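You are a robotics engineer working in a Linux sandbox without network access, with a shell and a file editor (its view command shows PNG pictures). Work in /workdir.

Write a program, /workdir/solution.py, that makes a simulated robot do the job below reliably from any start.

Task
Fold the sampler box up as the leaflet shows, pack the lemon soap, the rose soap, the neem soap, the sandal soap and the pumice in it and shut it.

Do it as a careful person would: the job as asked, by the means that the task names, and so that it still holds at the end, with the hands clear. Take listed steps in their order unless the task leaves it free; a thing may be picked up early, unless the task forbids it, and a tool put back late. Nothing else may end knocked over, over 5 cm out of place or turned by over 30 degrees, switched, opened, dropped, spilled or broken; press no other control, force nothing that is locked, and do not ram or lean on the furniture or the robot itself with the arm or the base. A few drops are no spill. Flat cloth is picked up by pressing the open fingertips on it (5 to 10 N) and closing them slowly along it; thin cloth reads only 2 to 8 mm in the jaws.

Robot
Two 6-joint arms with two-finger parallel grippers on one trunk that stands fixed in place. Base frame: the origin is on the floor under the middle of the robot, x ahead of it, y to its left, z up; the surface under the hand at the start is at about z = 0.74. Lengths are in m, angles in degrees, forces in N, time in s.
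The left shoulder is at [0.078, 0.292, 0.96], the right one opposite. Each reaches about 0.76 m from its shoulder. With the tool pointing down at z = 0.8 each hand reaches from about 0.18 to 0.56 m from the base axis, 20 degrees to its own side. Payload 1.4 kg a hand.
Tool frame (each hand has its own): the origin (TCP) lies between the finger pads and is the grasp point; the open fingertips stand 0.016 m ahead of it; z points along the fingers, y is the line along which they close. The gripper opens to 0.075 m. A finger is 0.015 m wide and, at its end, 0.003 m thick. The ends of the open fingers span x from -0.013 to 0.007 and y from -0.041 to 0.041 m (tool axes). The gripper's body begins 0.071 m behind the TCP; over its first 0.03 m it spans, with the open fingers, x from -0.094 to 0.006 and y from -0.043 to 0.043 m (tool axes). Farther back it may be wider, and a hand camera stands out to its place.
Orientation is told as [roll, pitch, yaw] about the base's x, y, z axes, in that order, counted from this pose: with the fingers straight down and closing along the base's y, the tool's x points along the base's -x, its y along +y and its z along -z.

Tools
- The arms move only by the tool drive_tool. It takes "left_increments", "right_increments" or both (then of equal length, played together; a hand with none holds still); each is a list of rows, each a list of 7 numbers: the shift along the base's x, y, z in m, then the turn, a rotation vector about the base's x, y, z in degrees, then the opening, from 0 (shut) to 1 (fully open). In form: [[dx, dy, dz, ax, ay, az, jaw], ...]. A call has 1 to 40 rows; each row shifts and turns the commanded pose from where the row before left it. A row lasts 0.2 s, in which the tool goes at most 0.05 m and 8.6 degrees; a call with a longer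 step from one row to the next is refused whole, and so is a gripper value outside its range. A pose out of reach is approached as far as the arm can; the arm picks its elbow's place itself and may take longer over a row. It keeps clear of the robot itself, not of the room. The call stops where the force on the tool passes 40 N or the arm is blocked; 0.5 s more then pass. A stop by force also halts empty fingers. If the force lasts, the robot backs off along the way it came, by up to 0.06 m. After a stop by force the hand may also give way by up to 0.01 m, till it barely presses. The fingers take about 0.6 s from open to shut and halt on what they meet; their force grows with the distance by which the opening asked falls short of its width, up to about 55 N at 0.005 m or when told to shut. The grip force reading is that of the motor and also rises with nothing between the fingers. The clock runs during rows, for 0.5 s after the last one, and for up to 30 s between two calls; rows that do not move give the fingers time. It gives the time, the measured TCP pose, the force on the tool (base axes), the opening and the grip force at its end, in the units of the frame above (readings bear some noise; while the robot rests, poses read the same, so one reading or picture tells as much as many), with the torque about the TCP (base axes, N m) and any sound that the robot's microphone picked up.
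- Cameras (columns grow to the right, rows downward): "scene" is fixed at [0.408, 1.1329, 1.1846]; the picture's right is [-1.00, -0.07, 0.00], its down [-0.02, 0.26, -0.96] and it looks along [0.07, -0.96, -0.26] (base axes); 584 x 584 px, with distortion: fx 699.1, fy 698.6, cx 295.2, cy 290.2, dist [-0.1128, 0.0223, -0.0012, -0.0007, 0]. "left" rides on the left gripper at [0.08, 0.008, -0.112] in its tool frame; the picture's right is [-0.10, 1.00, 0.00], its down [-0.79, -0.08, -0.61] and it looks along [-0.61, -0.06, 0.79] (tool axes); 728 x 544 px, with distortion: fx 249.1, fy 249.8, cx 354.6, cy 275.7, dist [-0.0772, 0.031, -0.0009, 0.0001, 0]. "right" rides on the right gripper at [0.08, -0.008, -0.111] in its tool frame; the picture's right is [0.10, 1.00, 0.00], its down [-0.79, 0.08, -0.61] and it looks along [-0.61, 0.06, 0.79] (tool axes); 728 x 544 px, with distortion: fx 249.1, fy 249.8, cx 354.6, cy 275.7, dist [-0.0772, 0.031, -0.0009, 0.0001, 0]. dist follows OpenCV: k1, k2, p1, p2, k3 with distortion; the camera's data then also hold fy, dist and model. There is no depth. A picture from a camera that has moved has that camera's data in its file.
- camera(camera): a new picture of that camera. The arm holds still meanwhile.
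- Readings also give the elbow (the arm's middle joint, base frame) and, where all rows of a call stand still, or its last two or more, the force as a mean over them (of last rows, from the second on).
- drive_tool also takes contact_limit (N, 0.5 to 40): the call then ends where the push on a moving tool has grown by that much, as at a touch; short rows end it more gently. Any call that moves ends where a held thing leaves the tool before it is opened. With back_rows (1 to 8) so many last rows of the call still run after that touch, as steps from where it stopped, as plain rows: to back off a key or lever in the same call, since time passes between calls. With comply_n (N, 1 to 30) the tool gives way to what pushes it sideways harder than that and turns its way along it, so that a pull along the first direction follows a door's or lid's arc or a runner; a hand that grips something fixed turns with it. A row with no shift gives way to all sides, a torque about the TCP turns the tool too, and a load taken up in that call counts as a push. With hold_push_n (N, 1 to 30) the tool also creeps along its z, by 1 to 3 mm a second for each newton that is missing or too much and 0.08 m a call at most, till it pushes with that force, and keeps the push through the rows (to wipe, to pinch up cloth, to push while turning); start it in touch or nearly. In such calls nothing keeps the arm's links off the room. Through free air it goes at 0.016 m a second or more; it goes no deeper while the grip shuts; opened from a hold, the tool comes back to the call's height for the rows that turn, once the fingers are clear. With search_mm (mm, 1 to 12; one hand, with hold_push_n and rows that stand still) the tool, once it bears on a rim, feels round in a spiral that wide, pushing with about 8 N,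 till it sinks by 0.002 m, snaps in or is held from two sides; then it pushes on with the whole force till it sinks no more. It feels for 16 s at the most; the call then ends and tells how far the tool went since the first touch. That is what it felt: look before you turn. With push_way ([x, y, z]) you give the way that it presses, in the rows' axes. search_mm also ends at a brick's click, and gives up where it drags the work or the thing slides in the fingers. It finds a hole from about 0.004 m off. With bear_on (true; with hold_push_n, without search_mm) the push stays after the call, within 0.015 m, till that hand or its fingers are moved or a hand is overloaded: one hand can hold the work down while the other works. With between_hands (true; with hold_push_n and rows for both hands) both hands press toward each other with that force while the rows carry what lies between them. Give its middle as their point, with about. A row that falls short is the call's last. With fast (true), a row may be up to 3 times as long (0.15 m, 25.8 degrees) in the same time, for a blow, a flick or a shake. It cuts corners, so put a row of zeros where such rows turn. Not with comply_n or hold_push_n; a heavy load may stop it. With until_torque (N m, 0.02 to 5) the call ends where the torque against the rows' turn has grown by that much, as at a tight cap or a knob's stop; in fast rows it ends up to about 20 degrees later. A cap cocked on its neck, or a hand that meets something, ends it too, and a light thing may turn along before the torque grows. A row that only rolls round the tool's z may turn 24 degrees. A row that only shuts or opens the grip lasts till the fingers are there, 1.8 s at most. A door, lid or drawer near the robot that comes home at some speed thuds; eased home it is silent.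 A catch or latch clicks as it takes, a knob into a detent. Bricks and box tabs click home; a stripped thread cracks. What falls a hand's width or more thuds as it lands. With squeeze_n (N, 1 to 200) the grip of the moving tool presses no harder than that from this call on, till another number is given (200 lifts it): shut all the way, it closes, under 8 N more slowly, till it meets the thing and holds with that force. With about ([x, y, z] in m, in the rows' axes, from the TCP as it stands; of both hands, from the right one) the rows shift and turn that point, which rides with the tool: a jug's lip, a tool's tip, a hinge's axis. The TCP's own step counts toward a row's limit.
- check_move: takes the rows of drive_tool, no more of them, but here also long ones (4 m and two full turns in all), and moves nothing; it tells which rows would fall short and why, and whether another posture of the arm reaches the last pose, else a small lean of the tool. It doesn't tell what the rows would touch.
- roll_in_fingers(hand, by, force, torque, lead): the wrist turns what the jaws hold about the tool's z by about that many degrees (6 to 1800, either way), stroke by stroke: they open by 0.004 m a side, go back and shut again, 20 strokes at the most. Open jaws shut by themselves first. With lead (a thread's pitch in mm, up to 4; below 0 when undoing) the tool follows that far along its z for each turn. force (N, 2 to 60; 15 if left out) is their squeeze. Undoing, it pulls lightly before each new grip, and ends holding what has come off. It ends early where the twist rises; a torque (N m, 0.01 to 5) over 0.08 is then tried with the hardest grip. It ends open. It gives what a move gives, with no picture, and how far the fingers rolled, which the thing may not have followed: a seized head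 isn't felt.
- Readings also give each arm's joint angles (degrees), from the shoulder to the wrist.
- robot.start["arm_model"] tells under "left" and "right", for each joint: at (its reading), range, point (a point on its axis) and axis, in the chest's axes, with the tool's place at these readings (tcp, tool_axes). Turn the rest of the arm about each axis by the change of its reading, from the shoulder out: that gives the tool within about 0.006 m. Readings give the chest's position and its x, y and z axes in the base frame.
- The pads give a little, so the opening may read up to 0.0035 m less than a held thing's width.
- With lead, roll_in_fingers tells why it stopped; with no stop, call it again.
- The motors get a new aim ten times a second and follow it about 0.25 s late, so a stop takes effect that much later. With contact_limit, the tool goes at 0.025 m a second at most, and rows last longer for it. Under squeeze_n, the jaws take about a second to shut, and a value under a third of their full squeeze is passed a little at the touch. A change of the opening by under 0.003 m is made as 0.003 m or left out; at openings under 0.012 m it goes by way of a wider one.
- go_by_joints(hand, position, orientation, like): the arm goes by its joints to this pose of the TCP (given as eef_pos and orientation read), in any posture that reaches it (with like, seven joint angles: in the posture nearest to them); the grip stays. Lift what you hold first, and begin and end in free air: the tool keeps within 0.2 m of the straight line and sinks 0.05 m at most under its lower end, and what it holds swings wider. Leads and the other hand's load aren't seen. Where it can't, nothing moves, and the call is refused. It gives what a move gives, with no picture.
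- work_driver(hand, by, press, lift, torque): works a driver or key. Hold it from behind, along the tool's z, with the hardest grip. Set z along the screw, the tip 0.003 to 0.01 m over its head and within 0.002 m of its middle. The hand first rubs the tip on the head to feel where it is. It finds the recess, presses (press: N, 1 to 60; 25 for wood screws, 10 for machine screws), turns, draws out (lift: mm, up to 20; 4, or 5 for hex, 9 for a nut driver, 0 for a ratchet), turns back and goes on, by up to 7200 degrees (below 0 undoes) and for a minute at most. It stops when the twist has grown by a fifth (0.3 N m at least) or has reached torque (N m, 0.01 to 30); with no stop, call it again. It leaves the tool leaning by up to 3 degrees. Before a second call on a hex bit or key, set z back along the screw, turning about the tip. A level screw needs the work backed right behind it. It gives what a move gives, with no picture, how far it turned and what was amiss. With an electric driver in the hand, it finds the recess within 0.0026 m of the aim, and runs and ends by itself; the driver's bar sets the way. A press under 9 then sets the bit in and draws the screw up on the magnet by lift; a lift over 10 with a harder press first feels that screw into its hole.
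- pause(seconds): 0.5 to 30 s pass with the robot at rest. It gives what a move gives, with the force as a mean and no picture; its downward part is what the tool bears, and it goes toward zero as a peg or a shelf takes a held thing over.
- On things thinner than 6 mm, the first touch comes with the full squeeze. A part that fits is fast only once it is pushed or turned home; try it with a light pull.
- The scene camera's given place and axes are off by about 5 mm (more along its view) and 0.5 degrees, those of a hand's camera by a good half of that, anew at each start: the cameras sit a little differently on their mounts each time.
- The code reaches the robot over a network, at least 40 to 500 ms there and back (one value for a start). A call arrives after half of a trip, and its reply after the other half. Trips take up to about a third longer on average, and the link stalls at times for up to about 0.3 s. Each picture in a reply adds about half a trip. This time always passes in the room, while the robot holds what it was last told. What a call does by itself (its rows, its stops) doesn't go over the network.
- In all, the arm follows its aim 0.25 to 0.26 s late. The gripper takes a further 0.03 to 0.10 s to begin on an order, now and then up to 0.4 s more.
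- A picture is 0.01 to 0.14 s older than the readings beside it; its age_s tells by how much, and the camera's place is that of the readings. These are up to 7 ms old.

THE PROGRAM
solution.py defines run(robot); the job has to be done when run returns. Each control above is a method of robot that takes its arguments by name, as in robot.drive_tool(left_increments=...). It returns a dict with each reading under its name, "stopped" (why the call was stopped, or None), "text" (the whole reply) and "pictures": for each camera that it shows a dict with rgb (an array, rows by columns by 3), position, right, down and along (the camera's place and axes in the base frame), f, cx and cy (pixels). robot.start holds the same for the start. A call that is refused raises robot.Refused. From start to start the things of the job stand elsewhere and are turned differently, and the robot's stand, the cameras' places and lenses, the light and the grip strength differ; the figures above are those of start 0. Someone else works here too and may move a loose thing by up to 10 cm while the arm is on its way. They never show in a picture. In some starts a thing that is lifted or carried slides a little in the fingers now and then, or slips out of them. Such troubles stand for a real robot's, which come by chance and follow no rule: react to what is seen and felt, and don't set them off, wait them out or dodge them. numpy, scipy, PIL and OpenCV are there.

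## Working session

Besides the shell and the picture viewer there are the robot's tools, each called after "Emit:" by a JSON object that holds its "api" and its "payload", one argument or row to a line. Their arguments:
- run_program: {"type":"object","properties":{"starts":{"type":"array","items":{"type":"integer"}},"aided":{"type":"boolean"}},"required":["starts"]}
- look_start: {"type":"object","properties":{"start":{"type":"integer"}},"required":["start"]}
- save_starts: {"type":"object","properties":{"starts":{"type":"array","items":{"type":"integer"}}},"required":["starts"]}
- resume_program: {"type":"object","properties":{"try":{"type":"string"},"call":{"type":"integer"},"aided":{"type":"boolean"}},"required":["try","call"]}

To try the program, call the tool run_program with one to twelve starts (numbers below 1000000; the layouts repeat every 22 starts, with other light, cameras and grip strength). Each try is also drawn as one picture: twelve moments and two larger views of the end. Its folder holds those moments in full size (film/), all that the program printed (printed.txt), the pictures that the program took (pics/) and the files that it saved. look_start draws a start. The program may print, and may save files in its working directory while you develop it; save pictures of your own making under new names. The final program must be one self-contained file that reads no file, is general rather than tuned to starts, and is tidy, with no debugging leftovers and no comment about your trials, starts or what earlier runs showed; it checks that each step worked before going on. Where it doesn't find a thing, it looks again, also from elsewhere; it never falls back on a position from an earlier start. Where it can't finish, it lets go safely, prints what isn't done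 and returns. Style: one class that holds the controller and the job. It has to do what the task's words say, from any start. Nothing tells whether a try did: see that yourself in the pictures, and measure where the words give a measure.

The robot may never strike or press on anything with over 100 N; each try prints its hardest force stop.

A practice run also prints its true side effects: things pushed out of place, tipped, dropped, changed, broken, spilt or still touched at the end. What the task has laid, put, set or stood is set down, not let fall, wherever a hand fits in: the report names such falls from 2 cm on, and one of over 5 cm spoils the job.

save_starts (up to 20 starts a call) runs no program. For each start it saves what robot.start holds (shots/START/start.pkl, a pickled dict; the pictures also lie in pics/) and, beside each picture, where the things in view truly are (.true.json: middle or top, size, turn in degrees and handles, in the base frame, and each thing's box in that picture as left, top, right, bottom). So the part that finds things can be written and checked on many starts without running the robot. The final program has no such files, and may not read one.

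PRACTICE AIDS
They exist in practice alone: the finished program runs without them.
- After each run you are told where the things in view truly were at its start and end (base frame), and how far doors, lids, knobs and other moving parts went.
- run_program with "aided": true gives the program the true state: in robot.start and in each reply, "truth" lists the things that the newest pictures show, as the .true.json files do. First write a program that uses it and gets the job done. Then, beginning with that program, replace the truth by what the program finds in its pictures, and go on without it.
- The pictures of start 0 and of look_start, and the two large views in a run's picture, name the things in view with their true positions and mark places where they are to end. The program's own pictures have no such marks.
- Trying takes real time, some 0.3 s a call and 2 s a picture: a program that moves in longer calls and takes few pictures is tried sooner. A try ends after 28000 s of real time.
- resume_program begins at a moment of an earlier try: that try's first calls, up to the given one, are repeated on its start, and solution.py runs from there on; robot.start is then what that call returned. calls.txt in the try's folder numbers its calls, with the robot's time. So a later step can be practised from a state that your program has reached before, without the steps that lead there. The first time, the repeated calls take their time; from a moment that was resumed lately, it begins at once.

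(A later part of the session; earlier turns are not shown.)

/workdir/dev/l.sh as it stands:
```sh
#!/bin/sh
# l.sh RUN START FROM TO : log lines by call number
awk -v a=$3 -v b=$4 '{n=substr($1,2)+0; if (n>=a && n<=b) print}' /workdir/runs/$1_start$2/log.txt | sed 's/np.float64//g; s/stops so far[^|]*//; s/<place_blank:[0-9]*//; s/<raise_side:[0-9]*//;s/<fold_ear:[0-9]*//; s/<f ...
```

Emit:
{"api": "run_program", "payload": {
  "starts": [21,11,22,1,4,6,13,15],
  "aided": true
}}

```text
start 21: the program ran to its end; ended at 849 s after 409 calls; force stops 0; side effects: none; picture: runs/093_start21/film.png
truly, at the start (base frame, m): sampler box middle [0.466, -0.124, 0.741], turned -121.0 degrees; lemon soap middle [0.419, 0.082, 0.749], turned 40.0 degrees; sampler box inside top [0.467, -0.125, 0.743], turned -121.0 degrees; rose soap middle [0.522, -0.41, 0.749], turned 44.0 degrees; neem soap middle [0.542, 0.071, 0.749], turned 70.0 degrees; sandal soap middle [0.424, -0.34, 0.749], turned -32.0 degrees; pumice middle [0.62, 0.054, 0.749], turned 37.0 degrees; sampler box right side middle [0.411, -0.215, 0.741], turned to -0.0 degrees (shut 90.0, open 0.0); sampler box right front ear middle [0.334, -0.168, 0.741], turned to -0.0 degrees (shut 90.0, open 0.0); sampler box inner wall middle [0.342, -0.049, 0.741], turned to -0.0 degrees (shut 90.0, open 0.0); sampler box right back ear middle [0.487, -0.261, 0.741], turned to 0.0 degrees (shut 90.0, open 0.0); sampler box left front ear middle [0.443, 0.014, 0.741], turned to -0.0 degrees (shut 90.0, open 0.0); sampler box wall top middle [0.366, -0.063, 0.741], turned to -0.0 degrees (shut 90.0, open 0.0); sampler box front wall middle [0.389, -0.078, 0.741], turned to -0.0 degrees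 (shut 90.0, open 0.0); sampler box back wall middle [0.542, -0.17, 0.741], turned to -0.0 degrees (shut 90.0, open 0.0); sampler box right lid wing middle [0.567, -0.297, 0.741], turned to 0.0 degrees (shut 90.0, open 0.0)
truly, at the end (base frame, m): sampler box middle [0.352, -0.049, 0.741], turned -88.0 degrees; lemon soap middle [0.423, 0.157, 0.749], turned 0.0 degrees; rose soap middle [0.522, -0.41, 0.749], turned 44.0 degrees; neem soap middle [0.348, 0.153, 0.749], turned 89.0 degrees; sandal soap middle [0.424, -0.34, 0.749], turned -32.0 degrees; pumice middle [0.501, 0.161, 0.749], turned 88.0 degrees; sampler box right side middle [0.354, -0.13, 0.766], turned to 91.6 degrees (shut 90.0, open 0.0); sampler box left side middle [0.35, 0.032, 0.766], turned to 88.9 degrees (shut 90.0, open 0.0); sampler box left lid wing middle [0.492, 0.05, 0.807], turned to -0.3 degrees (shut 90.0, open 0.0); sampler box right back ear middle [0.415, -0.101, 0.765], turned to 88.7 degrees (shut 90.0, open 0.0); sampler box left back ear middle [0.412, 0.007, 0.766], turned to 88.9 degrees (shut 90.0, open 0.0); sampler box right lid wing middle [0.498, -0.14, 0.807], turned to -1.3 degrees (shut 90.0, open 0.0); sampler box wall top middle [0.291, -0.051, 0.791], turned to 82.2 degrees (shut 90.0, open 0.0); sampler box front wall middle [0.287, -0.051, 0.766], turned to 89.5 degrees (shut 90.0, open 0.0); sampler box inner wall middle [0.294, -0.051, 0.767], turned to 96.9 degrees (shut 90.0, open 0.0); red tray middle [0.452, -0.58, 0.754], turned -90.0 degrees
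truly, parts that move: sampler box right side turns from 90 (shut) to 0 (open) degrees: -0 at the start, -0 to 150.9 on the way, 91.6 at the end; sampler box right front ear turns from 90 (shut) to 0 (open) degrees: -0 at the start, -45.1 to 149.4 on the way, 89.6 at the end; sampler box inner wall turns from 90 (shut) to 0 (open) degrees: -0 at the start, -0 to 108.3 on the way, 96.9 at the end; sampler box right back ear turns from 90 (shut) to 0 (open) degrees: 0 at the start, -45.1 to 154 on the way, 88.7 at the end; sampler box left front ear turns from 90 (shut) to 0 (open) degrees: -0 at the start, -33.4 to 151.1 on the way, 89.6 at the end; sampler box wall top turns from 90 (shut) to 0 (open) degrees: -0 at the start, -0 to 97.5 on the way, 82.2 at the end; sampler box front wall turns from 90 (shut) to 0 (open) degrees: -0 at the start, -0.1 to 90.4 on the way, 89.5 at the end; sampler box back wall turns from 90 (shut) to 0 (open) degrees: -0 at the start, -0.7 to 35.1 on the way, 13.2 at the end
Trouble while trying to lock the front wall: the inner wall has not come down
Trouble while trying to fold the lid: the box is not to be seen
Trouble while trying to fold the lid: the box is not to be seen
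Not done: I could not fold the lid, nor what comes after that.

start 11: the program ran to its end; ended at 233 s after 153 calls; force stops 0; side effects: none; picture: runs/093_start11/film.png
truly, at the start (base frame, m): sampler box middle [0.367, -0.115, 0.741], turned 95.0 degrees; lemon soap middle [0.282, 0.071, 0.749], turned -44.0 degrees; sampler box inside top [0.366, -0.115, 0.743], turned 95.0 degrees; rose soap middle [0.293, -0.31, 0.749], turned 9.0 degrees; neem soap middle [0.266, 0.172, 0.749], turned 139.0 degrees; sandal soap middle [0.22, -0.306, 0.749], turned 170.0 degrees; pumice middle [0.379, 0.141, 0.749], turned -151.0 degrees; sampler box right back ear middle [0.269, -0.017, 0.741], turned to 0.0 degrees (shut 90.0, open 0.0); sampler box right side middle [0.358, -0.009, 0.741], turned to -0.0 degrees (shut 90.0, open 0.0); sampler box right lid wing middle [0.183, -0.036, 0.741], turned to 0.0 degrees (shut 90.0, open 0.0); sampler box left back ear middle [0.288, -0.228, 0.741], turned to 0.0 degrees (shut 90.0, open 0.0); sampler box back wall middle [0.278, -0.123, 0.741], turned to -0.0 degrees (shut 90.0, open 0.0); sampler box left side middle [0.377, -0.221, 0.741], turned to -0.0 degrees (shut 90.0, open 0.0); sampler box left lid wing middle [0.2, -0.226, 0.741], turned to 0.0 degrees (shut 90.0, open 0.0); sampler box right front ear middle [0.448, -0.001, 0.741], turned to -0.0 degrees (shut 90.0, open 0.0); sampler box lid middle [0.195, -0.131, 0.741], turned to -0.0 degrees (shut 90.0, open 0.0)
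truly, at the end (base frame, m): sampler box middle [0.367, -0.115, 0.741], turned 95.0 degrees; lemon soap middle [0.22, 0.125, 0.749], turned -45.0 degrees; sampler box inside top [0.366, -0.115, 0.743], turned 95.0 degrees; rose soap middle [0.344, -0.307, 0.749], turned 18.0 degrees; neem soap middle [0.279, 0.188, 0.749], turned 158.0 degrees; sandal soap middle [0.281, -0.359, 0.749], turned 1.0 degrees; pumice middle [0.379, 0.141, 0.749], turned -151.0 degrees; red tray middle [0.302, -0.53, 0.754], turned -90.0 degrees; sampler box left back ear middle [0.288, -0.228, 0.741], turned to 0.0 degrees (shut 90.0, open 0.0); sampler box left lid wing middle [0.2, -0.226, 0.741], turned to 0.0 degrees (shut 90.0, open 0.0); sampler box left side middle [0.377, -0.221, 0.741], turned to -0.0 degrees (shut 90.0, open 0.0); bristle head middle [0.465, -0.475, 0.758], turned -90.0 degrees; sampler box right back ear middle [0.269, -0.017, 0.741], turned to 0.0 degrees (shut 90.0, open 0.0); sampler box right side middle [0.358, -0.009, 0.741], turned to -0.0 degrees (shut 90.0, open 0.0); sampler box right lid wing middle [0.183, -0.036, 0.741], turned to 0.0 degrees (shut 90.0, open 0.0); sampler box right front ear middle [0.448, -0.001, 0.741], turned to -0.0 degrees (shut 90.0, open 0.0)
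truly, parts that move: sampler box right back ear turns from 90 (shut) to 0 (open) degrees: 0 at the start, 0 to 0 on the way, 0 at the end; sampler box right side turns from 90 (shut) to 0 (open) degrees: -0 at the start, -0 to -0 on the way, -0 at the end; sampler box right lid wing turns from 90 (shut) to 0 (open) degrees: 0 at the start, 0 to 0 on the way, 0 at the end; sampler box left back ear turns from 90 (shut) to 0 (open) degrees: 0 at the start, 0 to 0 on the way, 0 at the end; sampler box back wall turns from 90 (shut) to 0 (open) degrees: -0 at the start, -0 to -0 on the way, -0 at the end; sampler box left side turns from 90 (shut) to 0 (open) degrees: -0 at the start, -0 to -0 on the way, -0 at the end; sampler box left lid wing turns from 90 (shut) to 0 (open) degrees: 0 at the start, 0 to 0 on the way, 0 at the end; sampler box right front ear turns from 90 (shut) to 0 (open) degrees: -0 at the start, -0 to -0 on the way, -0 at the end
Trouble while trying to make room: the fingers missed the lemon soap
Trouble while trying to make room: a hand could not reach its place
Trouble while trying to make room: a hand could not reach its place
Trouble while trying to make room: a hand could not reach its place
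Not done: I could not make room, nor what comes after that.

start 22: the program ran to its end; ended at 1018 s after 481 calls; force stops 0; side effects: none; picture: runs/093_start22/film.png
truly, at the start (base frame, m): sampler box middle [0.43, -0.001, 0.741], turned -89.0 degrees; lemon soap middle [0.334, 0.196, 0.749], turned 147.0 degrees; sampler box inside top [0.432, -0.001, 0.743], turned -89.0 degrees; rose soap middle [0.461, -0.212, 0.749], turned -100.0 degrees; neem soap middle [0.627, 0.235, 0.749], turned 140.0 degrees; sandal soap middle [0.368, -0.192, 0.749], turned -151.0 degrees; pumice middle [0.493, 0.192, 0.749], turned -55.0 degrees; sampler box right front ear middle [0.34, -0.108, 0.741], turned to -0.0 degrees (shut 90.0, open 0.0); sampler box left front ear middle [0.339, 0.104, 0.741], turned to -0.0 degrees (shut 90.0, open 0.0); sampler box left side middle [0.429, 0.105, 0.741], turned to -0.0 degrees (shut 90.0, open 0.0); sampler box right side middle [0.431, -0.107, 0.741], turned to -0.0 degrees (shut 90.0, open 0.0); sampler box wall top middle [0.313, -0.002, 0.741], turned to -0.0 degrees (shut 90.0, open 0.0); sampler box inner wall middle [0.285, -0.002, 0.741], turned to -0.0 degrees (shut 90.0, open 0.0); sampler box front wall middle [0.341, -0.002, 0.741], turned to -0.0 degrees (shut 90.0, open 0.0); sampler box left back ear middle [0.518, 0.106, 0.741], turned to 0.0 degrees (shut 90.0, open 0.0); sampler box right back ear middle [0.52, -0.106, 0.741], turned to 0.0 degrees (shut 90.0, open 0.0)
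truly, at the end (base frame, m): sampler box middle [0.364, -0.002, 0.741], turned -93.0 degrees; red tray middle [0.402, -0.43, 0.754], turned -90.0 degrees; sampler box left side middle [0.369, 0.08, 0.766], turned to 90.0 degrees (shut 90.0, open 0.0); sampler box right side middle [0.36, -0.082, 0.766], turned to 91.5 degrees (shut 90.0, open 0.0); sampler box left lid wing middle [0.372, 0.071, 0.773], turned to 102.4 degrees (shut 90.0, open 0.0); sampler box right lid wing middle [0.364, -0.075, 0.773], turned to 101.1 degrees (shut 90.0, open 0.0); sampler box wall top middle [0.303, 0.002, 0.791], turned to 81.1 degrees (shut 90.0, open 0.0); sampler box left back ear middle [0.428, 0.049, 0.766], turned to 89.4 degrees (shut 90.0, open 0.0); sampler box lid flap middle [0.311, 0.001, 0.771], turned to 87.4 degrees (shut 90.0, open 0.0); sampler box front wall middle [0.299, 0.002, 0.766], turned to 89.5 degrees (shut 90.0, open 0.0); sampler box inner wall middle [0.306, 0.002, 0.767], turned to 97.9 degrees (shut 90.0, open 0.0); sampler box lid middle [0.371, -0.002, 0.791], turned to 92.3 degrees (shut 90.0, open 0.0); bristle head middle [0.565, -0.375, 0.758], turned -90.0 degrees; sampler box back wall middle [0.43, -0.005, 0.766], turned to 87.4 degrees (shut 90.0, open 0.0); drain grid middle [0.635, -0.295, 0.748], turned -90.0 degrees; soap chamber middle [0.655, -0.39, 0.759], turned -90.0 degrees
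truly, parts that move: sampler box right front ear turns from 90 (shut) to 0 (open) degrees: -0 at the start, -46.9 to 150.5 on the way, 89.6 at the end; sampler box left front ear turns from 90 (shut) to 0 (open) degrees: -0 at the start, -51.1 to 150.2 on the way, 89.6 at the end; sampler box left side turns from 90 (shut) to 0 (open) degrees: -0 at the start, -0 to 152.5 on the way, 90 at the end; sampler box right side turns from 90 (shut) to 0 (open) degrees: -0 at the start, -0 to 151.4 on the way, 91.5 at the end; sampler box wall top turns from 90 (shut) to 0 (open) degrees: -0 at the start, -0 to 97.9 on the way, 81.1 at the end; sampler box inner wall turns from 90 (shut) to 0 (open) degrees: -0 at the start, -0 to 109.8 on the way, 97.9 at the end; sampler box front wall turns from 90 (shut) to 0 (open) degrees: -0 at the start, -0.1 to 90.1 on the way, 89.5 at the end; sampler box left back ear turns from 90 (shut) to 0 (open) degrees: 0 at the start, -51 to 153.4 on the way, 89.4 at the end

start 1: the program ran to its end; ended at 356 s after 178 calls; force stops 0; side effects: none; picture: runs/093_start1/film.png
truly, at the start (base frame, m): sampler box middle [0.415, -0.055, 0.741], turned -78.0 degrees; lemon soap middle [0.317, 0.212, 0.749], turned 87.0 degrees; sampler box inside top [0.417, -0.055, 0.743], turned -78.0 degrees; rose soap middle [0.315, -0.247, 0.749], turned 68.0 degrees; neem soap middle [0.5, 0.223, 0.749], turned -72.0 degrees; sandal soap middle [0.311, -0.318, 0.749], turned 17.0 degrees; pumice middle [0.428, 0.207, 0.749], turned -22.0 degrees; sampler box wall top middle [0.3, -0.078, 0.741], turned to -0.0 degrees (shut 90.0, open 0.0); sampler box front wall middle [0.328, -0.073, 0.741], turned to -0.0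 degrees (shut 90.0, open 0.0); sampler box inner wall middle [0.273, -0.084, 0.741], turned to -0.0 degrees (shut 90.0, open 0.0); sampler box right front ear middle [0.348, -0.177, 0.741], turned to -0.0 degrees (shut 90.0, open 0.0); sampler box right side middle [0.436, -0.159, 0.741], turned to -0.0 degrees (shut 90.0, open 0.0); sampler box left front ear middle [0.305, 0.031, 0.741], turned to -0.0 degrees (shut 90.0, open 0.0); sampler box left side middle [0.394, 0.049, 0.741], turned to -0.0 degrees (shut 90.0, open 0.0); sampler box back wall middle [0.503, -0.037, 0.741], turned to -0.0 degrees (shut 90.0, open 0.0); sampler box right back ear middle [0.523, -0.141, 0.741], turned to 0.0 degrees (shut 90.0, open 0.0)
truly, at the end (base frame, m): sampler box middle [0.37, -0.055, 0.742], turned -91.0 degrees; lemon soap middle [0.317, 0.212, 0.749], turned 87.0 degrees; sampler box inside top [0.371, -0.055, 0.743], turned -91.0 degrees; rose soap middle [0.413, -0.264, 0.749], turned 58.0 degrees; neem soap middle [0.5, 0.223, 0.749], turned -72.0 degrees; sandal soap middle [0.311, -0.318, 0.749], turned 17.0 degrees; pumice middle [0.428, 0.207, 0.749], turned -22.0 degrees; red tray middle [0.352, -0.48, 0.754], turned -90.0 degrees; sampler box right front ear middle [0.282, -0.149, 0.766], turned to -29.2 degrees (shut 90.0, open 0.0); sampler box right side middle [0.369, -0.136, 0.766], turned to 90.5 degrees (shut 90.0, open 0.0); sampler box left side middle [0.37, 0.026, 0.766], turned to 91.9 degrees (shut 90.0, open 0.0); sampler box left front ear middle [0.292, 0.003, 0.765], turned to 54.9 degrees (shut 90.0, open 0.0); bristle head middle [0.515, -0.425, 0.758], turned -90.0 degrees; sampler box right back ear middle [0.43, -0.109, 0.766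], turned to 89.3 degrees (shut 90.0, open 0.0); sampler box left back ear middle [0.431, -0.002, 0.765], turned to 89.7 degrees (shut 90.0, open 0.0); sampler box front wall middle [0.28, -0.054, 0.742], turned to -0.0 degrees (shut 90.0, open 0.0)
truly, parts that move: sampler box wall top turns from 90 (shut) to 0 (open) degrees: -0 at the start, -0 to 0.4 on the way, 0.3 at the end; sampler box front wall turns from 90 (shut) to 0 (open) degrees: -0 at the start, -0 to 0.4 on the way, -0 at the end; sampler box inner wall turns from 90 (shut) to 0 (open) degrees: -0 at the start, -0 to -0 on the way, -0 at the end; sampler box right front ear turns from 90 (shut) to 0 (open) degrees: -0 at the start, -57 to -0 on the way, -29.2 at the end; sampler box right side turns from 90 (shut) to 0 (open) degrees: -0 at the start, -0 to 154.2 on the way, 90.5 at the end; sampler box left front ear turns from 90 (shut) to 0 (open) degrees: -0 at the start, -61.1 to 94 on the way, 54.9 at the end; sampler box left side turns from 90 (shut) to 0 (open) degrees: -0 at the start, -0 to 155.4 on the way, 91.9 at the end; sampler box back wall turns from 90 (shut) to 0 (open) degrees: -0 at the start, -0.6 to -0 on the way, -0.1 at the end
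Not done: I could not fold a left ear in, nor what comes after that.

start 4: the program ran to its end; ended at 888 s after 489 calls; force stops 0; side effects: none; picture: runs/093_start4/film.png
truly, at the start (base frame, m): sampler box middle [0.455, 0.081, 0.741], turned -98.0 degrees; lemon soap middle [0.325, 0.27, 0.749], turned 145.0 degrees; sampler box inside top [0.456, 0.081, 0.743], turned -98.0 degrees; rose soap middle [0.357, -0.201, 0.749], turned 89.0 degrees; neem soap middle [0.517, 0.283, 0.749], turned 54.0 degrees; sandal soap middle [0.569, -0.116, 0.749], turned -131.0 degrees; pumice middle [0.61, 0.264, 0.749], turned -76.0 degrees; sampler box right front ear middle [0.35, -0.011, 0.741], turned to -0.0 degrees (shut 90.0, open 0.0); sampler box left front ear middle [0.38, 0.199, 0.741], turned to -0.0 degrees (shut 90.0, open 0.0); sampler box right side middle [0.44, -0.024, 0.741], turned to -0.0 degrees (shut 90.0, open 0.0); sampler box inner wall middle [0.312, 0.101, 0.741], turned to -0.0 degrees (shut 90.0, open 0.0); sampler box wall top middle [0.339, 0.097, 0.741], turned to -0.0 degrees (shut 90.0, open 0.0); sampler box front wall middle [0.366, 0.093, 0.741], turned to -0.0 degrees (shut 90.0, open 0.0); sampler box left side middle [0.47, 0.186, 0.741], turned to -0.0 degrees (shut 90.0, open 0.0); sampler box right back ear middle [0.528, -0.036, 0.741], turned to 0.0 degrees (shut 90.0, open 0.0); sampler box left back ear middle [0.557, 0.174, 0.741], turned to 0.0 degrees (shut 90.0, open 0.0)
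truly, at the end (base frame, m): sampler box middle [0.325, 0.043, 0.741], turned -84.0 degrees; rose soap middle [0.362, 0.003, 0.752], turned 7.0 degrees; neem soap middle [0.356, 0.044, 0.752], turned 6.0 degrees; sandal soap middle [0.307, 0.01, 0.752], turned 96.0 degrees; pumice middle [0.299, 0.07, 0.752], turned -85.0 degrees; red tray middle [0.402, -0.38, 0.754], turned -90.0 degrees; sampler box left side middle [0.317, 0.124, 0.766], turned to 90.7 degrees (shut 90.0, open 0.0); sampler box left lid wing middle [0.322, 0.117, 0.773], turned to 99.7 degrees (shut 90.0, open 0.0); sampler box right side middle [0.333, -0.038, 0.766], turned to 90.0 degrees (shut 90.0, open 0.0); sampler box right lid wing middle [0.337, -0.03, 0.773], turned to 99.8 degrees (shut 90.0, open 0.0); sampler box left back ear middle [0.381, 0.103, 0.766], turned to 89.5 degrees (shut 90.0, open 0.0); sampler box wall top middle [0.264, 0.037, 0.791], turned to 81.2 degrees (shut 90.0, open 0.0); sampler box lid middle [0.332, 0.044, 0.791], turned to 91.9 degrees (shut 90.0, open 0.0); sampler box lid flap middle [0.272, 0.038, 0.772], turned to 87.6 degrees (shut 90.0, open 0.0); sampler box inner wall middle [0.268, 0.038, 0.767], turned to 97.9 degrees (shut 90.0, open 0.0); sampler box front wall middle [0.261, 0.037, 0.766], turned to 89.5 degrees (shut 90.0, open 0.0)
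truly, parts that move: sampler box right front ear turns from 90 (shut) to 0 (open) degrees: -0 at the start, -59 to 149.9 on the way, 89.6 at the end; sampler box left front ear turns from 90 (shut) to 0 (open) degrees: -0 at the start, -49.5 to 149.2 on the way, 89.6 at the end; sampler box right side turns from 90 (shut) to 0 (open) degrees: -0 at the start, -0 to 154.8 on the way, 90 at the end; sampler box inner wall turns from 90 (shut) to 0 (open) degrees: -0 at the start, -0.6 to 108.8 on the way, 97.9 at the end; sampler box wall top turns from 90 (shut) to 0 (open) degrees: -0 at the start, -0.8 to 97.7 on the way, 81.2 at the end; sampler box front wall turns from 90 (shut) to 0 (open) degrees: -0 at the start, -0.1 to 90.4 on the way, 89.5 at the end; sampler box left side turns from 90 (shut) to 0 (open) degrees: -0 at the start, -0 to 152.1 on the way, 90.7 at the end; sampler box right back ear turns from 90 (shut) to 0 (open) degrees: 0 at the start, -57.9 to 152.5 on the way, 89.4 at the end
Trouble while trying to shut the lid: the box has been moved

start 6: the program ran to its end; ended at 883 s after 472 calls; force stops 0; side effects: none; picture: runs/093_start6/film.png
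truly, at the start (base frame, m): sampler box middle [0.381, -0.091, 0.741], turned -105.0 degrees; lemon soap middle [0.229, 0.129, 0.749], turned -110.0 degrees; sampler box inside top [0.383, -0.092, 0.743], turned -105.0 degrees; rose soap middle [0.247, -0.261, 0.749], turned 167.0 degrees; neem soap middle [0.298, 0.153, 0.749], turned 119.0 degrees; sandal soap middle [0.389, -0.365, 0.749], turned 97.0 degrees; pumice middle [0.493, 0.126, 0.749], turned -88.0 degrees; sampler box right side middle [0.353, -0.194, 0.741], turned to -0.0 degrees (shut 90.0, open 0.0); sampler box left front ear middle [0.322, 0.035, 0.741], turned to -0.0 degrees (shut 90.0, open 0.0); sampler box right back ear middle [0.438, -0.217, 0.741], turned to 0.0 degrees (shut 90.0, open 0.0); sampler box inner wall middle [0.241, -0.053, 0.741], turned to 0.0 degrees (shut 90.0, open 0.0); sampler box wall top middle [0.268, -0.06, 0.741], turned to -0.0 degrees (shut 90.0, open 0.0); sampler box front wall middle [0.295, -0.068, 0.741], turned to -0.0 degrees (shut 90.0, open 0.0); sampler box right front ear middle [0.266, -0.17, 0.741], turned to -0.0 degrees (shut 90.0, open 0.0); sampler box back wall middle [0.467, -0.115, 0.741], turned to -0.0 degrees (shut 90.0, open 0.0); sampler box left side middle [0.409, 0.011, 0.741], turned to -0.0 degrees (shut 90.0, open 0.0)
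truly, at the end (base frame, m): sampler box middle [0.303, -0.029, 0.741], turned -100.0 degrees; sampler box left side middle [0.317, 0.051, 0.766], turned to 90.5 degrees (shut 90.0, open 0.0); sampler box right side middle [0.289, -0.109, 0.766], turned to 91.0 degrees (shut 90.0, open 0.0); sampler box right lid wing middle [0.295, -0.102, 0.773], turned to 100.0 degrees (shut 90.0, open 0.0); sampler box left lid wing middle [0.32, 0.043, 0.773], turned to 99.6 degrees (shut 90.0, open 0.0); red tray middle [0.302, -0.53, 0.754], turned -90.0 degrees; bristle head middle [0.465, -0.475, 0.758], turned -90.0 degrees; sampler box wall top middle [0.242, -0.019, 0.791], turned to 80.2 degrees (shut 90.0, open 0.0); drain grid middle [0.535, -0.395, 0.748], turned -90.0 degrees; sampler box lid flap middle [0.251, -0.02, 0.771], turned to 87.5 degrees (shut 90.0, open 0.0); sampler box inner wall middle [0.246, -0.019, 0.767], turned to 98.9 degrees (shut 90.0, open 0.0); sampler box front wall middle [0.239, -0.018, 0.766], turned to 89.5 degrees (shut 90.0, open 0.0); sampler box lid middle [0.31, -0.03, 0.791], turned to 92.1 degrees (shut 90.0, open 0.0); sampler box back wall middle [0.368, -0.04, 0.766], turned to 87.4 degrees (shut 90.0, open 0.0); soap chamber middle [0.555, -0.49, 0.759], turned -90.0 degrees; drip dish middle [0.475, -0.58, 0.756], turned -90.0 degrees
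truly, parts that move: sampler box right side turns from 90 (shut) to 0 (open) degrees: -0 at the start, -0 to 155.1 on the way, 91 at the end; sampler box left front ear turns from 90 (shut) to 0 (open) degrees: -0 at the start, -54.1 to 152.1 on the way, 89.6 at the end; sampler box right back ear turns from 90 (shut) to 0 (open) degrees: 0 at the start, -58 to 153.4 on the way, 89.5 at the end; sampler box inner wall turns from 90 (shut) to 0 (open) degrees: 0 at the start, 0 to 109.4 on the way, 98.9 at the end; sampler box wall top turns from 90 (shut) to 0 (open) degrees: -0 at the start, -0 to 97.7 on the way, 80.2 at the end; sampler box front wall turns from 90 (shut) to 0 (open) degrees: -0 at the start, -0 to 90.3 on the way, 89.5 at the end; sampler box right front ear turns from 90 (shut) to 0 (open) degrees: -0 at the start, -60.2 to 150.2 on the way, 89.6 at the end; sampler box back wall turns from 90 (shut) to 0 (open) degrees: -0 at the start, -0.7 to 90.5 on the way, 87.4 at the end
Trouble while trying to shut the lid: the box has been moved

start 13: the program ran to its end; ended at 1042 s after 449 calls; force stops 0; side effects: none; picture: runs/093_start13/film.png
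truly, at the start (base frame, m): sampler box middle [0.439, 0.144, 0.741], turned -85.0 degrees; lemon soap middle [0.32, 0.323, 0.749], turned 29.0 degrees; sampler box inside top [0.441, 0.145, 0.743], turned -85.0 degrees; rose soap middle [0.293, -0.192, 0.749], turned 52.0 degrees; neem soap middle [0.453, 0.348, 0.749], turned -125.0 degrees; sandal soap middle [0.485, -0.145, 0.749], turned 99.0 degrees; pumice middle [0.592, 0.326, 0.749], turned -49.0 degrees; sampler box right front ear middle [0.358, 0.031, 0.741], turned to -0.0 degrees (shut 90.0, open 0.0); sampler box inner wall middle [0.295, 0.132, 0.741], turned to 0.0 degrees (shut 90.0, open 0.0); sampler box wall top middle [0.322, 0.135, 0.741], turned to -0.0 degrees (shut 90.0, open 0.0); sampler box right side middle [0.448, 0.039, 0.741], turned to -0.0 degrees (shut 90.0, open 0.0); sampler box front wall middle [0.35, 0.137, 0.741], turned to -0.0 degrees (shut 90.0, open 0.0); sampler box right back ear middle [0.536, 0.046, 0.741], turned to 0.0 degrees (shut 90.0, open 0.0); sampler box left front ear middle [0.34, 0.243, 0.741], turned to -0.0 degrees (shut 90.0, open 0.0); sampler box back wall middle [0.528, 0.152, 0.741], turned to -0.0 degrees (shut 90.0, open 0.0); sampler box left side middle [0.43, 0.25, 0.741], turned to -0.0 degrees (shut 90.0, open 0.0)
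truly, at the end (base frame, m): sampler box middle [0.375, 0.064, 0.741], turned -92.0 degrees; rose soap middle [0.4, 0.019, 0.752], turned -3.0 degrees; neem soap middle [0.403, 0.061, 0.752], turned 177.0 degrees; pumice middle [0.357, 0.037, 0.752], turned -92.0 degrees; red tray middle [0.352, -0.38, 0.754], turned -90.0 degrees; sampler box left side middle [0.378, 0.145, 0.766], turned to 91.1 degrees (shut 90.0, open 0.0); sampler box left lid wing middle [0.382, 0.137, 0.773], turned to 100.8 degrees (shut 90.0, open 0.0); sampler box right side middle [0.372, -0.018, 0.766], turned to 90.1 degrees (shut 90.0, open 0.0); sampler box right lid wing middle [0.377, -0.01, 0.773], turned to 100.5 degrees (shut 90.0, open 0.0); bristle head middle [0.515, -0.325, 0.758], turned -90.0 degrees; sampler box wall top middle [0.314, 0.066, 0.791], turned to 80.7 degrees (shut 90.0, open 0.0); sampler box lid flap middle [0.322, 0.066, 0.772], turned to 87.7 degrees (shut 90.0, open 0.0); sampler box left back ear middle [0.438, 0.115, 0.765], turned to 89.5 degrees (shut 90.0, open 0.0); sampler box front wall middle [0.31, 0.066, 0.766], turned to 89.5 degrees (shut 90.0, open 0.0); sampler box inner wall middle [0.318, 0.066, 0.767], turned to 98.3 degrees (shut 90.0, open 0.0); sampler box lid middle [0.382, 0.064, 0.791], turned to 91.9 degrees (shut 90.0, open 0.0)
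truly, parts that move: sampler box right front ear turns from 90 (shut) to 0 (open) degrees: -0 at the start, -52 to 150.2 on the way, 89.6 at the end; sampler box inner wall turns from 90 (shut) to 0 (open) degrees: 0 at the start, -0.1 to 110.3 on the way, 98.3 at the end; sampler box wall top turns from 90 (shut) to 0 (open) degrees: -0 at the start, -0.3 to 97.5 on the way, 80.7 at the end; sampler box right side turns from 90 (shut) to 0 (open) degrees: -0 at the start, -0 to 152.8 on the way, 90.1 at the end; sampler box front wall turns from 90 (shut) to 0 (open) degrees: -0 at the start, -0 to 90.4 on the way, 89.5 at the end; sampler box right back ear turns from 90 (shut) to 0 (open) degrees: 0 at the start, -52 to 152.5 on the way, 89.4 at the end; sampler box left front ear turns from 90 (shut) to 0 (open) degrees: -0 at the start, -61.8 to 156.4 on the way, 89.6 at the end; sampler box back wall turns from 90 (shut) to 0 (open) degrees: -0 at the start, -0.8 to 90.5 on the way, 87.4 at the end

start 15: the program ran to its end; ended at 1039 s after 496 calls; force stops 0; side effects: none; picture: runs/093_start15/film.png
truly, at the start (base frame, m): sampler box middle [0.322, -0.09, 0.741], turned -82.0 degrees; lemon soap middle [0.262, 0.107, 0.749], turned 105.0 degrees; sampler box inside top [0.323, -0.09, 0.743], turned -82.0 degrees; rose soap middle [0.557, -0.259, 0.749], turned -156.0 degrees; neem soap middle [0.21, 0.196, 0.749], turned 178.0 degrees; sandal soap middle [0.425, -0.266, 0.749], turned 31.0 degrees; pumice middle [0.537, 0.097, 0.749], turned -12.0 degrees; sampler box right side middle [0.337, -0.195, 0.741], turned to -0.0 degrees (shut 90.0, open 0.0); sampler box right front ear middle [0.247, -0.208, 0.741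], turned to -0.0 degrees (shut 90.0, open 0.0); sampler box right back ear middle [0.424, -0.183, 0.741], turned to 0.0 degrees (shut 90.0, open 0.0); sampler box front wall middle [0.233, -0.102, 0.741], turned to -0.0 degrees (shut 90.0, open 0.0); sampler box back wall middle [0.41, -0.078, 0.741], turned to -0.0 degrees (shut 90.0, open 0.0); sampler box wall top middle [0.206, -0.106, 0.741], turned to -0.0 degrees (shut 90.0, open 0.0); sampler box left front ear middle [0.217, 0.002, 0.741], turned to -0.0 degrees (shut 90.0, open 0.0); sampler box left side middle [0.307, 0.015, 0.741], turned to -0.0 degrees (shut 90.0, open 0.0); sampler box right lid wing middle [0.509, -0.16, 0.741], turned to 0.0 degrees (shut 90.0, open 0.0)
truly, at the end (base frame, m): red tray middle [0.302, -0.53, 0.754], turned -90.0 degrees; sampler box right side middle [0.274, -0.157, 0.766], turned to 91.4 degrees (shut 90.0, open 0.0); sampler box left side middle [0.322, -0.002, 0.766], turned to 90.8 degrees (shut 90.0, open 0.0); sampler box right back ear middle [0.341, -0.149, 0.765], turned to 89.5 degrees (shut 90.0, open 0.0); bristle head middle [0.465, -0.475, 0.758], turned -90.0 degrees; sampler box left lid wing middle [0.324, -0.011, 0.771], turned to 100.3 degrees (shut 90.0, open 0.0); sampler box wall top middle [0.239, -0.062, 0.791], turned to 84.5 degrees (shut 90.0, open 0.0); drain grid middle [0.535, -0.395, 0.748], turned -90.0 degrees; sampler box lid middle [0.305, -0.082, 0.789], turned to 94.1 degrees (shut 90.0, open 0.0); sampler box front wall middle [0.236, -0.061, 0.766], turned to 89.4 degrees (shut 90.0, open 0.0); sampler box back wall middle [0.361, -0.099, 0.766], turned to 87.6 degrees (shut 90.0, open 0.0); sampler box inner wall middle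 [0.243, -0.063, 0.767], turned to 94.7 degrees (shut 90.0, open 0.0); sampler box lid flap middle [0.247, -0.064, 0.767], turned to 85.6 degrees (shut 90.0, open 0.0); drip dish middle [0.475, -0.58, 0.756], turned -90.0 degrees; soap chamber middle [0.555, -0.49, 0.759], turned -90.0 degrees; push cap middle [0.565, -0.575, 0.75], turned -90.0 degrees
truly, parts that move: sampler box right side turns from 90 (shut) to 0 (open) degrees: -0 at the start, -0 to 154.3 on the way, 91.4 at the end; sampler box right front ear turns from 90 (shut) to 0 (open) degrees: -0 at the start, -57.2 to 151.4 on the way, 89.6 at the end; sampler box right back ear turns from 90 (shut) to 0 (open) degrees: 0 at the start, -57.1 to 156.4 on the way, 89.5 at the end; sampler box front wall turns from 90 (shut) to 0 (open) degrees: -0 at the start, -0.1 to 90.5 on the way, 89.4 at the end; sampler box back wall turns from 90 (shut) to 0 (open) degrees: -0 at the start, -0.8 to 90.5 on the way, 87.6 at the end; sampler box wall top turns from 90 (shut) to 0 (open) degrees: -0 at the start, -0 to 98.4 on the way, 84.5 at the end; sampler box left front ear turns from 90 (shut) to 0 (open) degrees: -0 at the start, -61.7 to 152.8 on the way, 89.6 at the end; sampler box left side turns from 90 (shut) to 0 (open) degrees: -0 at the start, -0 to 155.6 on the way, 90.8 at the end
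Trouble while trying to shut the lid: the box has been moved
```

```bash
cd /workdir; n=$(grep -m1 '===== fold the lid' runs/093_start21/log.txt | cut -d' ' -f1 | tr -d '#'); W=130 X='park\|inspect:4\|approach:2\|unpinch' dev/l.sh 093 21 $n 409 | head -42
```

```text
#353 inspect:5<lock_front:36 LOOK left ok 298/301 s4 0.1s [416,-33,-1 e+5,-2,-0.0]
#353 ===== fold the lid [416,-33,-1 e+5,-2,-0.0]
#357 approach:4<grip_side:4 LOOK right ok 223/237 s3 0.1s [416,-33,-1 e+5,-2,-0.1]
#358 grip_side:5<take_lid:5 r@-1,-81,22 w34.1 F-2,-2,1 [416,-33,-1] 
#359 pinch:1<grip_side:6 r@-1,-81,22 w2.2 F-0,-1,0 [416,-33,-2] 
#360 grip_side:10<take_lid:5 r@1,-80,22 w2.2 F3,2,2 [415,-33,-1] 
#361 take_lid:6 r@-39,-82,59 w2.2 F2,1,-2 [387,-34,0 t43] 
#364 approach:4<take_lid:14 LOOK left ok 254/265 s4 0.1s [386,-35,0 t43 e+7,-1,-1.5]
#365 take_lid:15 l@109,60,154 w60.1 F-4,1,0 [387,-35,0 t43] 
#366 take_lid:20 l@91,60,170 w25.1 F2,0,0 [387,-35,0 t43] L5 
#367 pinch:1<take_lid:21 l@77,58,181 w2.2 F1,1,-1 [389,-34,-1 t43] L13 
#368 take_lid:22 l@34,57,195 w2.2 F4,-0,0 [387,-32,0 t43] L14 
#370 take_lid:24 r@-20,-200,149 w45.0 F-0,-1,-1 [381,-35,-1 t45] B30 L16 
#371 take_lid:25 l@62,55,108 w2.2 F2,-1,2 [367,-37,-2 t9] B35 L45 
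#372 take_lid:26 l@34,57,97 w2.2 F2,-1,-1 [366,-35,-1 t8] B31 L83 
#373 take_lid:27 [366,-35,-1 t8] B30 L83 
#374 take_lid:28 l@86,58,99 w2.2 F-3,0,-0 [384,-34,-2 t8] B21 L62 
#376 approach:4<fold_wing:4 LOOK right LOST 99/182 s25 0.6s [384,-34,-2 t8 e+26,-3,+0.5] B21(59) L62(30)
#376 TROUBLE RuntimeError('the box is not to be seen')
#381 inspect:5 LOOK right ok 269/304 s9 5.5s [345,-38,8 e+3,-5,-0.2] B14 L43 wl0~
#381 ===== fold the lid [345,-38,8 e+3,-5,-0.2] B14 L43 wl0~
#384 approach:4<grip_side:4 LOOK right ok 240/267 s3 0.3s [345,-38,8 e+3,-5,-0.2] B14 L43~
#385 grip_side:5<take_lid:5 r@-1,-81,24 w34.1 F0,-0,1 [345,-38,8] B14 
#386 pinch:1<grip_side:6 r@-0,-81,23 w2.2 F0,1,2 [345,-38,7 t1] B13 
#387 grip_side:10<take_lid:5 r@-1,-81,24 w2.2 F2,2,2 [411,-32,0 t1] B13 
#388 take_lid:6 r@-1,-82,23 w2.2 F0,0,2 [411,-32,0 t1] B13 
#391 approach:4<take_lid:14 LOOK left ok 178/190 s2 0.1s [412,-32,0 e+2,-3,-1.1] B13 L43~
#392 take_lid:15 l@148,57,55 w59.5 F-0,-1,-0 [412,-32,0 t1] L43 
#393 take_lid:20 l@134,60,65 w24.8 F-2,1,-2 [410,-33,1 t2] L51 P-7 
#394 pinch:1<take_lid:21 l@128,64,60 w2.2 F-1,-1,-0 [412,-33,0] L71 P-44 !the right forearm leant on something, up to 10 N
#395 take_lid:22 l@101,68,83 w2.8 F11,1,-2 [404,-28,5 t4] L66 P-87 !the right forearm leant on something, up to 5 N
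#397 take_lid:24 r@-20,-200,149 w45.3 F-0,0,-0 [403,-32,0 t5] B19 L67 P-46 
#398 take_lid:25 l@29,57,93 w2.2 F1,-1,1 [377,-35,0 t10] B26 L97 P-46 
#399 take_lid:26 l@36,57,97 w2.2 F-0,0,-0 [374,-34,0 t8] B25 L89 P-46 
#400 take_lid:27 [374,-34,-1 t9] B25 L89 P-46 
#401 take_lid:28 l@86,58,101 w2.2 F-2,0,-0 [389,-32,-1 t8] B19 L64 P-46 
#403 approach:4<fold_wing:4 LOOK right LOST 78/197 s16 0.8s [389,-32,-1 t8 e+25,-3,-0.1] B19(59) L64(30) P-46(1)
#403 TROUBLE RuntimeError('the box is not to be seen')
#408 inspect:5 LOOK right ok 260/302 s10 3.0s [352,-49,2 e+2,-6,+0.0] B13(10) L48 P-46(-42) wr-1(4)
#409 END [352,-49,2 e+2,-6,+0.0] B13~(10) L48~ P-46~(-42) wr-1(4)
```

```bash
cd /workdir && for st in 4 6 15 13 22; do n=$(grep -m1 '===== shut the lid' runs/093_start$st/log.txt | cut -d' ' -f1 | tr -d '#'); echo "-- $st"; W=120 dev/l.sh 093 $st $n 600 | grep -E '=====|truth|TROUBLE|END' | sed 's/ *truth//; s/w[lr][0-9~]*//g; s/#[0-9]* //' | awk '$0!=p{printf "%s| ", $0} {p=$0}' | tr -s ' ' | cut -c1-900; echo; done
```

```text
-- 4
===== shut the lid [368,56,-1 e+5,+0,+0.5] B43 L13(16) P56~ | [368,56,-1] B43 L13 P56 | [368,56,-1] B87 L30 P56 | [368,56,0] B87 L30 P56 | [344,55,10] B86 L22 P56 | [340,55,12] B90 L43 P56 | TROUBLE RuntimeError('the box has been moved')| ===== shut the lid [332,46,7 e+5,+2,+0.3] B46 L23 P56 | [332,46,7] B46 L23 P56 | [332,46,7] B83 L37 P56 | [332,46,7] B84 L37 P56 | [332,46,7] B90 L37 P56 | [332,46,7] L61 P56 | [332,46,7] L63 P58 | [332,46,7] B90 L63 P58 | [335,47,8] B85 L75 P94 | [336,46,8] B87 L84 P93 | [333,45,8] B87 L84 P92 | [330,44,7] B87 L92 P88 | [325,43,6] B87 L92 P88 | [325,43,6] B87 L92 P88 | [325,43,6] B87 L92 P88 | END [325,43,6 e+5,+2,-0.0] B87~ L92(88) P88(51) | 

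-- 6
===== shut the lid [375,-73,1 e-2,-7,-0.9] B44(40) L13 P58~ | [375,-73,1] B44 L13 P58 | [375,-73,1] B90 L26 P58 | [363,-72,-4] B90 L24 P58 | [319,-56,-22] B82 L19 P58 | TROUBLE RuntimeError('the box has been moved')| ===== shut the lid [309,-28,-12 e-10,-5,+0.4] B40 L20 P58~ | [309,-28,-12] B40 L20 P58 | [309,-28,-12] B85 L36 P58 | [309,-28,-12] B90 L36 P58 | [308,-29,-12] L59 P58 | [308,-29,-12] B90 L59 P58 | [308,-29,-12] B90 L62 P58 | [311,-32,-12] B85 L74 P94 | [311,-32,-12] B86 L82 P93 | [307,-30,-11] B87 L84 P93 | [303,-29,-10] B87 L92 P88 | END [303,-29,-10 e-10,-5,-0.1] B87~(91) L92~(88) P88(52) | 

-- 15
===== shut the lid [370,-102,1 e-3,-2,+0.1] B43(40) L13 P58~ | [370,-102,1] B43 L13 P58 | [370,-103,1] B90 L27 P58 | [356,-103,-1] B90 L26 P58 | [314,-92,-19] B85 L20 P58 | TROUBLE RuntimeError('the box has been moved')| ===== shut the lid [301,-80,-16 e-4,-2,-0.1] B43 L22 P58 | [301,-80,-16] B43 L22 P58 | [301,-80,-16] B81 L38 P58 | [301,-80,-16] B82 L38 P58 | [301,-80,-16] B89 L38 P58 | [300,-80,-17] L60 P58 | [300,-80,-17] L63 P58 | [300,-80,-17] B90 L63 P58 | [300,-81,-17] B86 L73 P99 | [300,-81,-17] B86 L82 P93 | [298,-80,-17] B87 L85 P92 | [298,-80,-17] B88 L94 P86 | END [298,-80,-17 e-6,-1,-0.9] B88~ L94(90) P86~(53) | 

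-- 13
===== shut the lid [376,62,-4 e-3,-7,+0.1] B42(37) L15 P56~ | [376,62,-4] B42 L15 P56 | [376,62,-4] B89 L27 P57 | [374,63,-3] B90 L32 P57 | [374,63,-2] B90 L60 P57 | [374,63,-2] B90 L60 P57 | [374,63,-2] L61 P59 | [374,63,-2] B90 L61 P59 | [378,65,-2] B85 L73 P93 | [378,64,-2] B86 L81 P93 | [375,64,-2] B86 L83 P93 | [375,64,-2] B87 L92 P88 | END [375,64,-2 e-4,-8,+0.1] B87~(90) L92~(88) P88(56) | 

-- 22
===== shut the lid [368,-1,-1 e-2,-6,-0.1] B43(39) L13 P59~ | [368,-1,-1] B43 L13 P59 | [368,-1,-1] B90 L27 P59 | [363,-2,-3] B90 L30 P59 | [363,-2,-3] B90 L58 P59 | [363,-2,-3] L58 P59 | [363,-2,-3] L60 P59 | [363,-2,-3] B90 L60 P59 | [365,-2,-3] B85 L73 P96 | [365,-2,-3] B86 L81 P93 | [364,-2,-3] B87 L84 P92 | [364,-2,-3] B88 L92 P88 | [364,-2,-3] B87 L92 P87 | END [364,-2,-3 e-2,-6,-0.7] B87~(91) L92(88) P87(56) | 
```

```bash
cd /workdir && W=150 X='park\|inspect:4\|approach:2\|hold\|slide_soap:2[259]\|pick:1[349]\|put:1[014]' dev/l.sh 093 11 27 153 | sed 's/\[367,-115,-175[^]]*\]//; s/<shift_soap:[0-9]*//; s/ soap box [0-9/]*//' | grep -v 'slide_soap:2[2359] \|pick:5\|inspect:5' | head -64
```

```text
#27 survey:12 LOOK scene ok 96/98 s0 0.1s 
#27 MAP near 167 left 261 y -55.0 [358, 384, 376] ['lemon soap', 'rose soap', 'sandal soap', 'pumice'] 5
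#27 ===== make room 
#28 slide_soap:16 r@142,181,90 w75.0 F2,0,0  
#29 slide_soap:17 SPOT sandal m0.88 [ 225. -298.] -10 h18 true [ 220. -306.    9.] -10  
#30 slide_soap:21 r@169,176,34 w0.0 F-0,-1,0  
#32 slide_soap:24 r@64,223,89 w75.0 F1,-0,-0  
#33 slide_soap:28 SPOT rose m0.89 [ 350. -299.] 22 h18 true [ 344. -309.    9.] 21  
#34 slide_soap:28 SPOT sandal m0.89 [ 303. -333.] -5 h18 true [ 296. -342.    9.] -6  
#34 ===== make room 
#37 pick:6 SPOT lemon m0.89 [281.  80.] -44 h18 true [282.  71.   9.] -44  
#40 pick:15 l@71,-195,3 w0.0 F-1,-1,1  
#40 TROUBLE RuntimeError('the fingers missed the lemon soap')
#41 unpinch:3<let_go:10 l@77,-198,58 w12.0 F0,0,-1  
#44 ===== make room 
#47 pick:6 SPOT lemon None true [207. 114.   9.] -47  
#47 ===== make room 
#48 seek:3<find_soaps:3 SPOT lemon m0.84 [209. 121.] -52 h18 true [207. 114.   9.] -47  
#50 slide_soap:16 l@127,-227,90 w74.7 F0,-1,-1  
#51 slide_soap:17 SPOT lemon None true [207. 114.   9.] -47  
#52 slide_soap:28 SPOT neem m0.79 [265. 180.] -39 h18 true [266. 172.   9.] -41  
#53 slide_soap:28 SPOT lemon None true [207. 114.   9.] -47  
#53 ===== make room 
#54 seek:3<find_soaps:3 SPOT lemon m0.85 [211. 119.] -54 h18 true [207. 114.   9.] -47  
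#55 slide_soap:16 l@126,-222,90 w74.7 F-1,0,0  
#56 slide_soap:17 SPOT lemon m0.89 [207. 121.] -47 h18 true [207. 114.   9.] -47  
#57 slide_soap:21 l@137,-238,50 w0.0 F1,0,1  !left hand out of reach, approached as far as the arm can: row 3 (row 3: the 
#57 TROUBLE RuntimeError('a hand could not reach its place')
#58 unpinch:3<let_go:10 l@129,-223,100 w12.0 F0,-1,-1  
#61 ===== make room 
#63 slide_soap:16 l@130,-224,89 w74.7 F0,-0,1  
#64 slide_soap:17 SPOT lemon None true [207. 114.   9.] -47  
#65 slide_soap:28 SPOT neem m0.81 [266. 180.] -40 h18 true [266. 172.   9.] -41  
#66 slide_soap:28 SPOT lemon None true [207. 114.   9.] -47  
#66 ===== make room 
#67 seek:3<find_soaps:3 SPOT lemon m0.85 [211. 119.] -54 h18 true [207. 114.   9.] -47  
#68 slide_soap:16 l@127,-223,89 w74.7 F1,-0,1  
#69 slide_soap:17 SPOT lemon None true [207. 114.   9.] -47  
#70 slide_soap:28 SPOT neem m0.80 [266. 180.] -40 h18 true [266. 172.   9.] -41  
#71 slide_soap:28 SPOT lemon None true [207. 114.   9.] -47  
#71 ===== make room 
#72 seek:3<find_soaps:3 SPOT lemon m0.85 [211. 119.] -54 h18 true [207. 114.   9.] -47  
#73 slide_soap:16 l@127,-223,89 w74.7 F1,-1,-0  
#74 slide_soap:17 SPOT lemon None true [207. 114.   9.] -47  
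#75 slide_soap:28 SPOT neem m0.80 [266. 179.] -40 h18 true [266. 172.   9.] -41  
#76 slide_soap:28 SPOT lemon None true [207. 114.   9.] -47  
#76 ===== make room 
#77 seek:3<find_soaps:3 SPOT lemon m0.85 [210. 120.] -53 h18 true [207. 114.   9.] -47  
#78 slide_soap:16 l@127,-223,89 w74.7 F-1,0,-1  
#79 slide_soap:17 SPOT lemon None true [207. 114.   9.] -47  
#80 slide_soap:28 SPOT neem m0.80 [267. 179.] -39 h18 true [266. 172.   9.] -41  
#81 slide_soap:28 SPOT lemon None true [207. 114.   9.] -47  
#81 ===== make room 
#82 seek:3<find_soaps:3 SPOT lemon m0.85 [210. 119.] -53 h18 true [207. 114.   9.] -47  
#83 slide_soap:16 l@127,-223,89 w74.7 F-0,1,0  
#84 slide_soap:17 SPOT lemon None true [207. 114.   9.] -47  
#85 slide_soap:28 SPOT neem m0.80 [266. 179.] -39 h18 true [266. 172.   9.] -41  
#86 slide_soap:28 SPOT lemon None true [207. 114.   9.] -47  
#86 ===== make room 
#87 seek:3<find_soaps:3 SPOT lemon m0.85 [210. 120.] -53 h18 true [207. 114.   9.] -47  
#88 slide_soap:16 l@127,-223,89 w74.7 F-0,1,1  
#89 slide_soap:17 SPOT lemon None true [207. 114.   9.] -47  
#90 slide_soap:28 SPOT neem m0.80 [266. 178.] -39 h18 true [266. 172.   9.] -41  
#91 slide_soap:28 SPOT lemon None true [207. 114.   9.] -47  
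```

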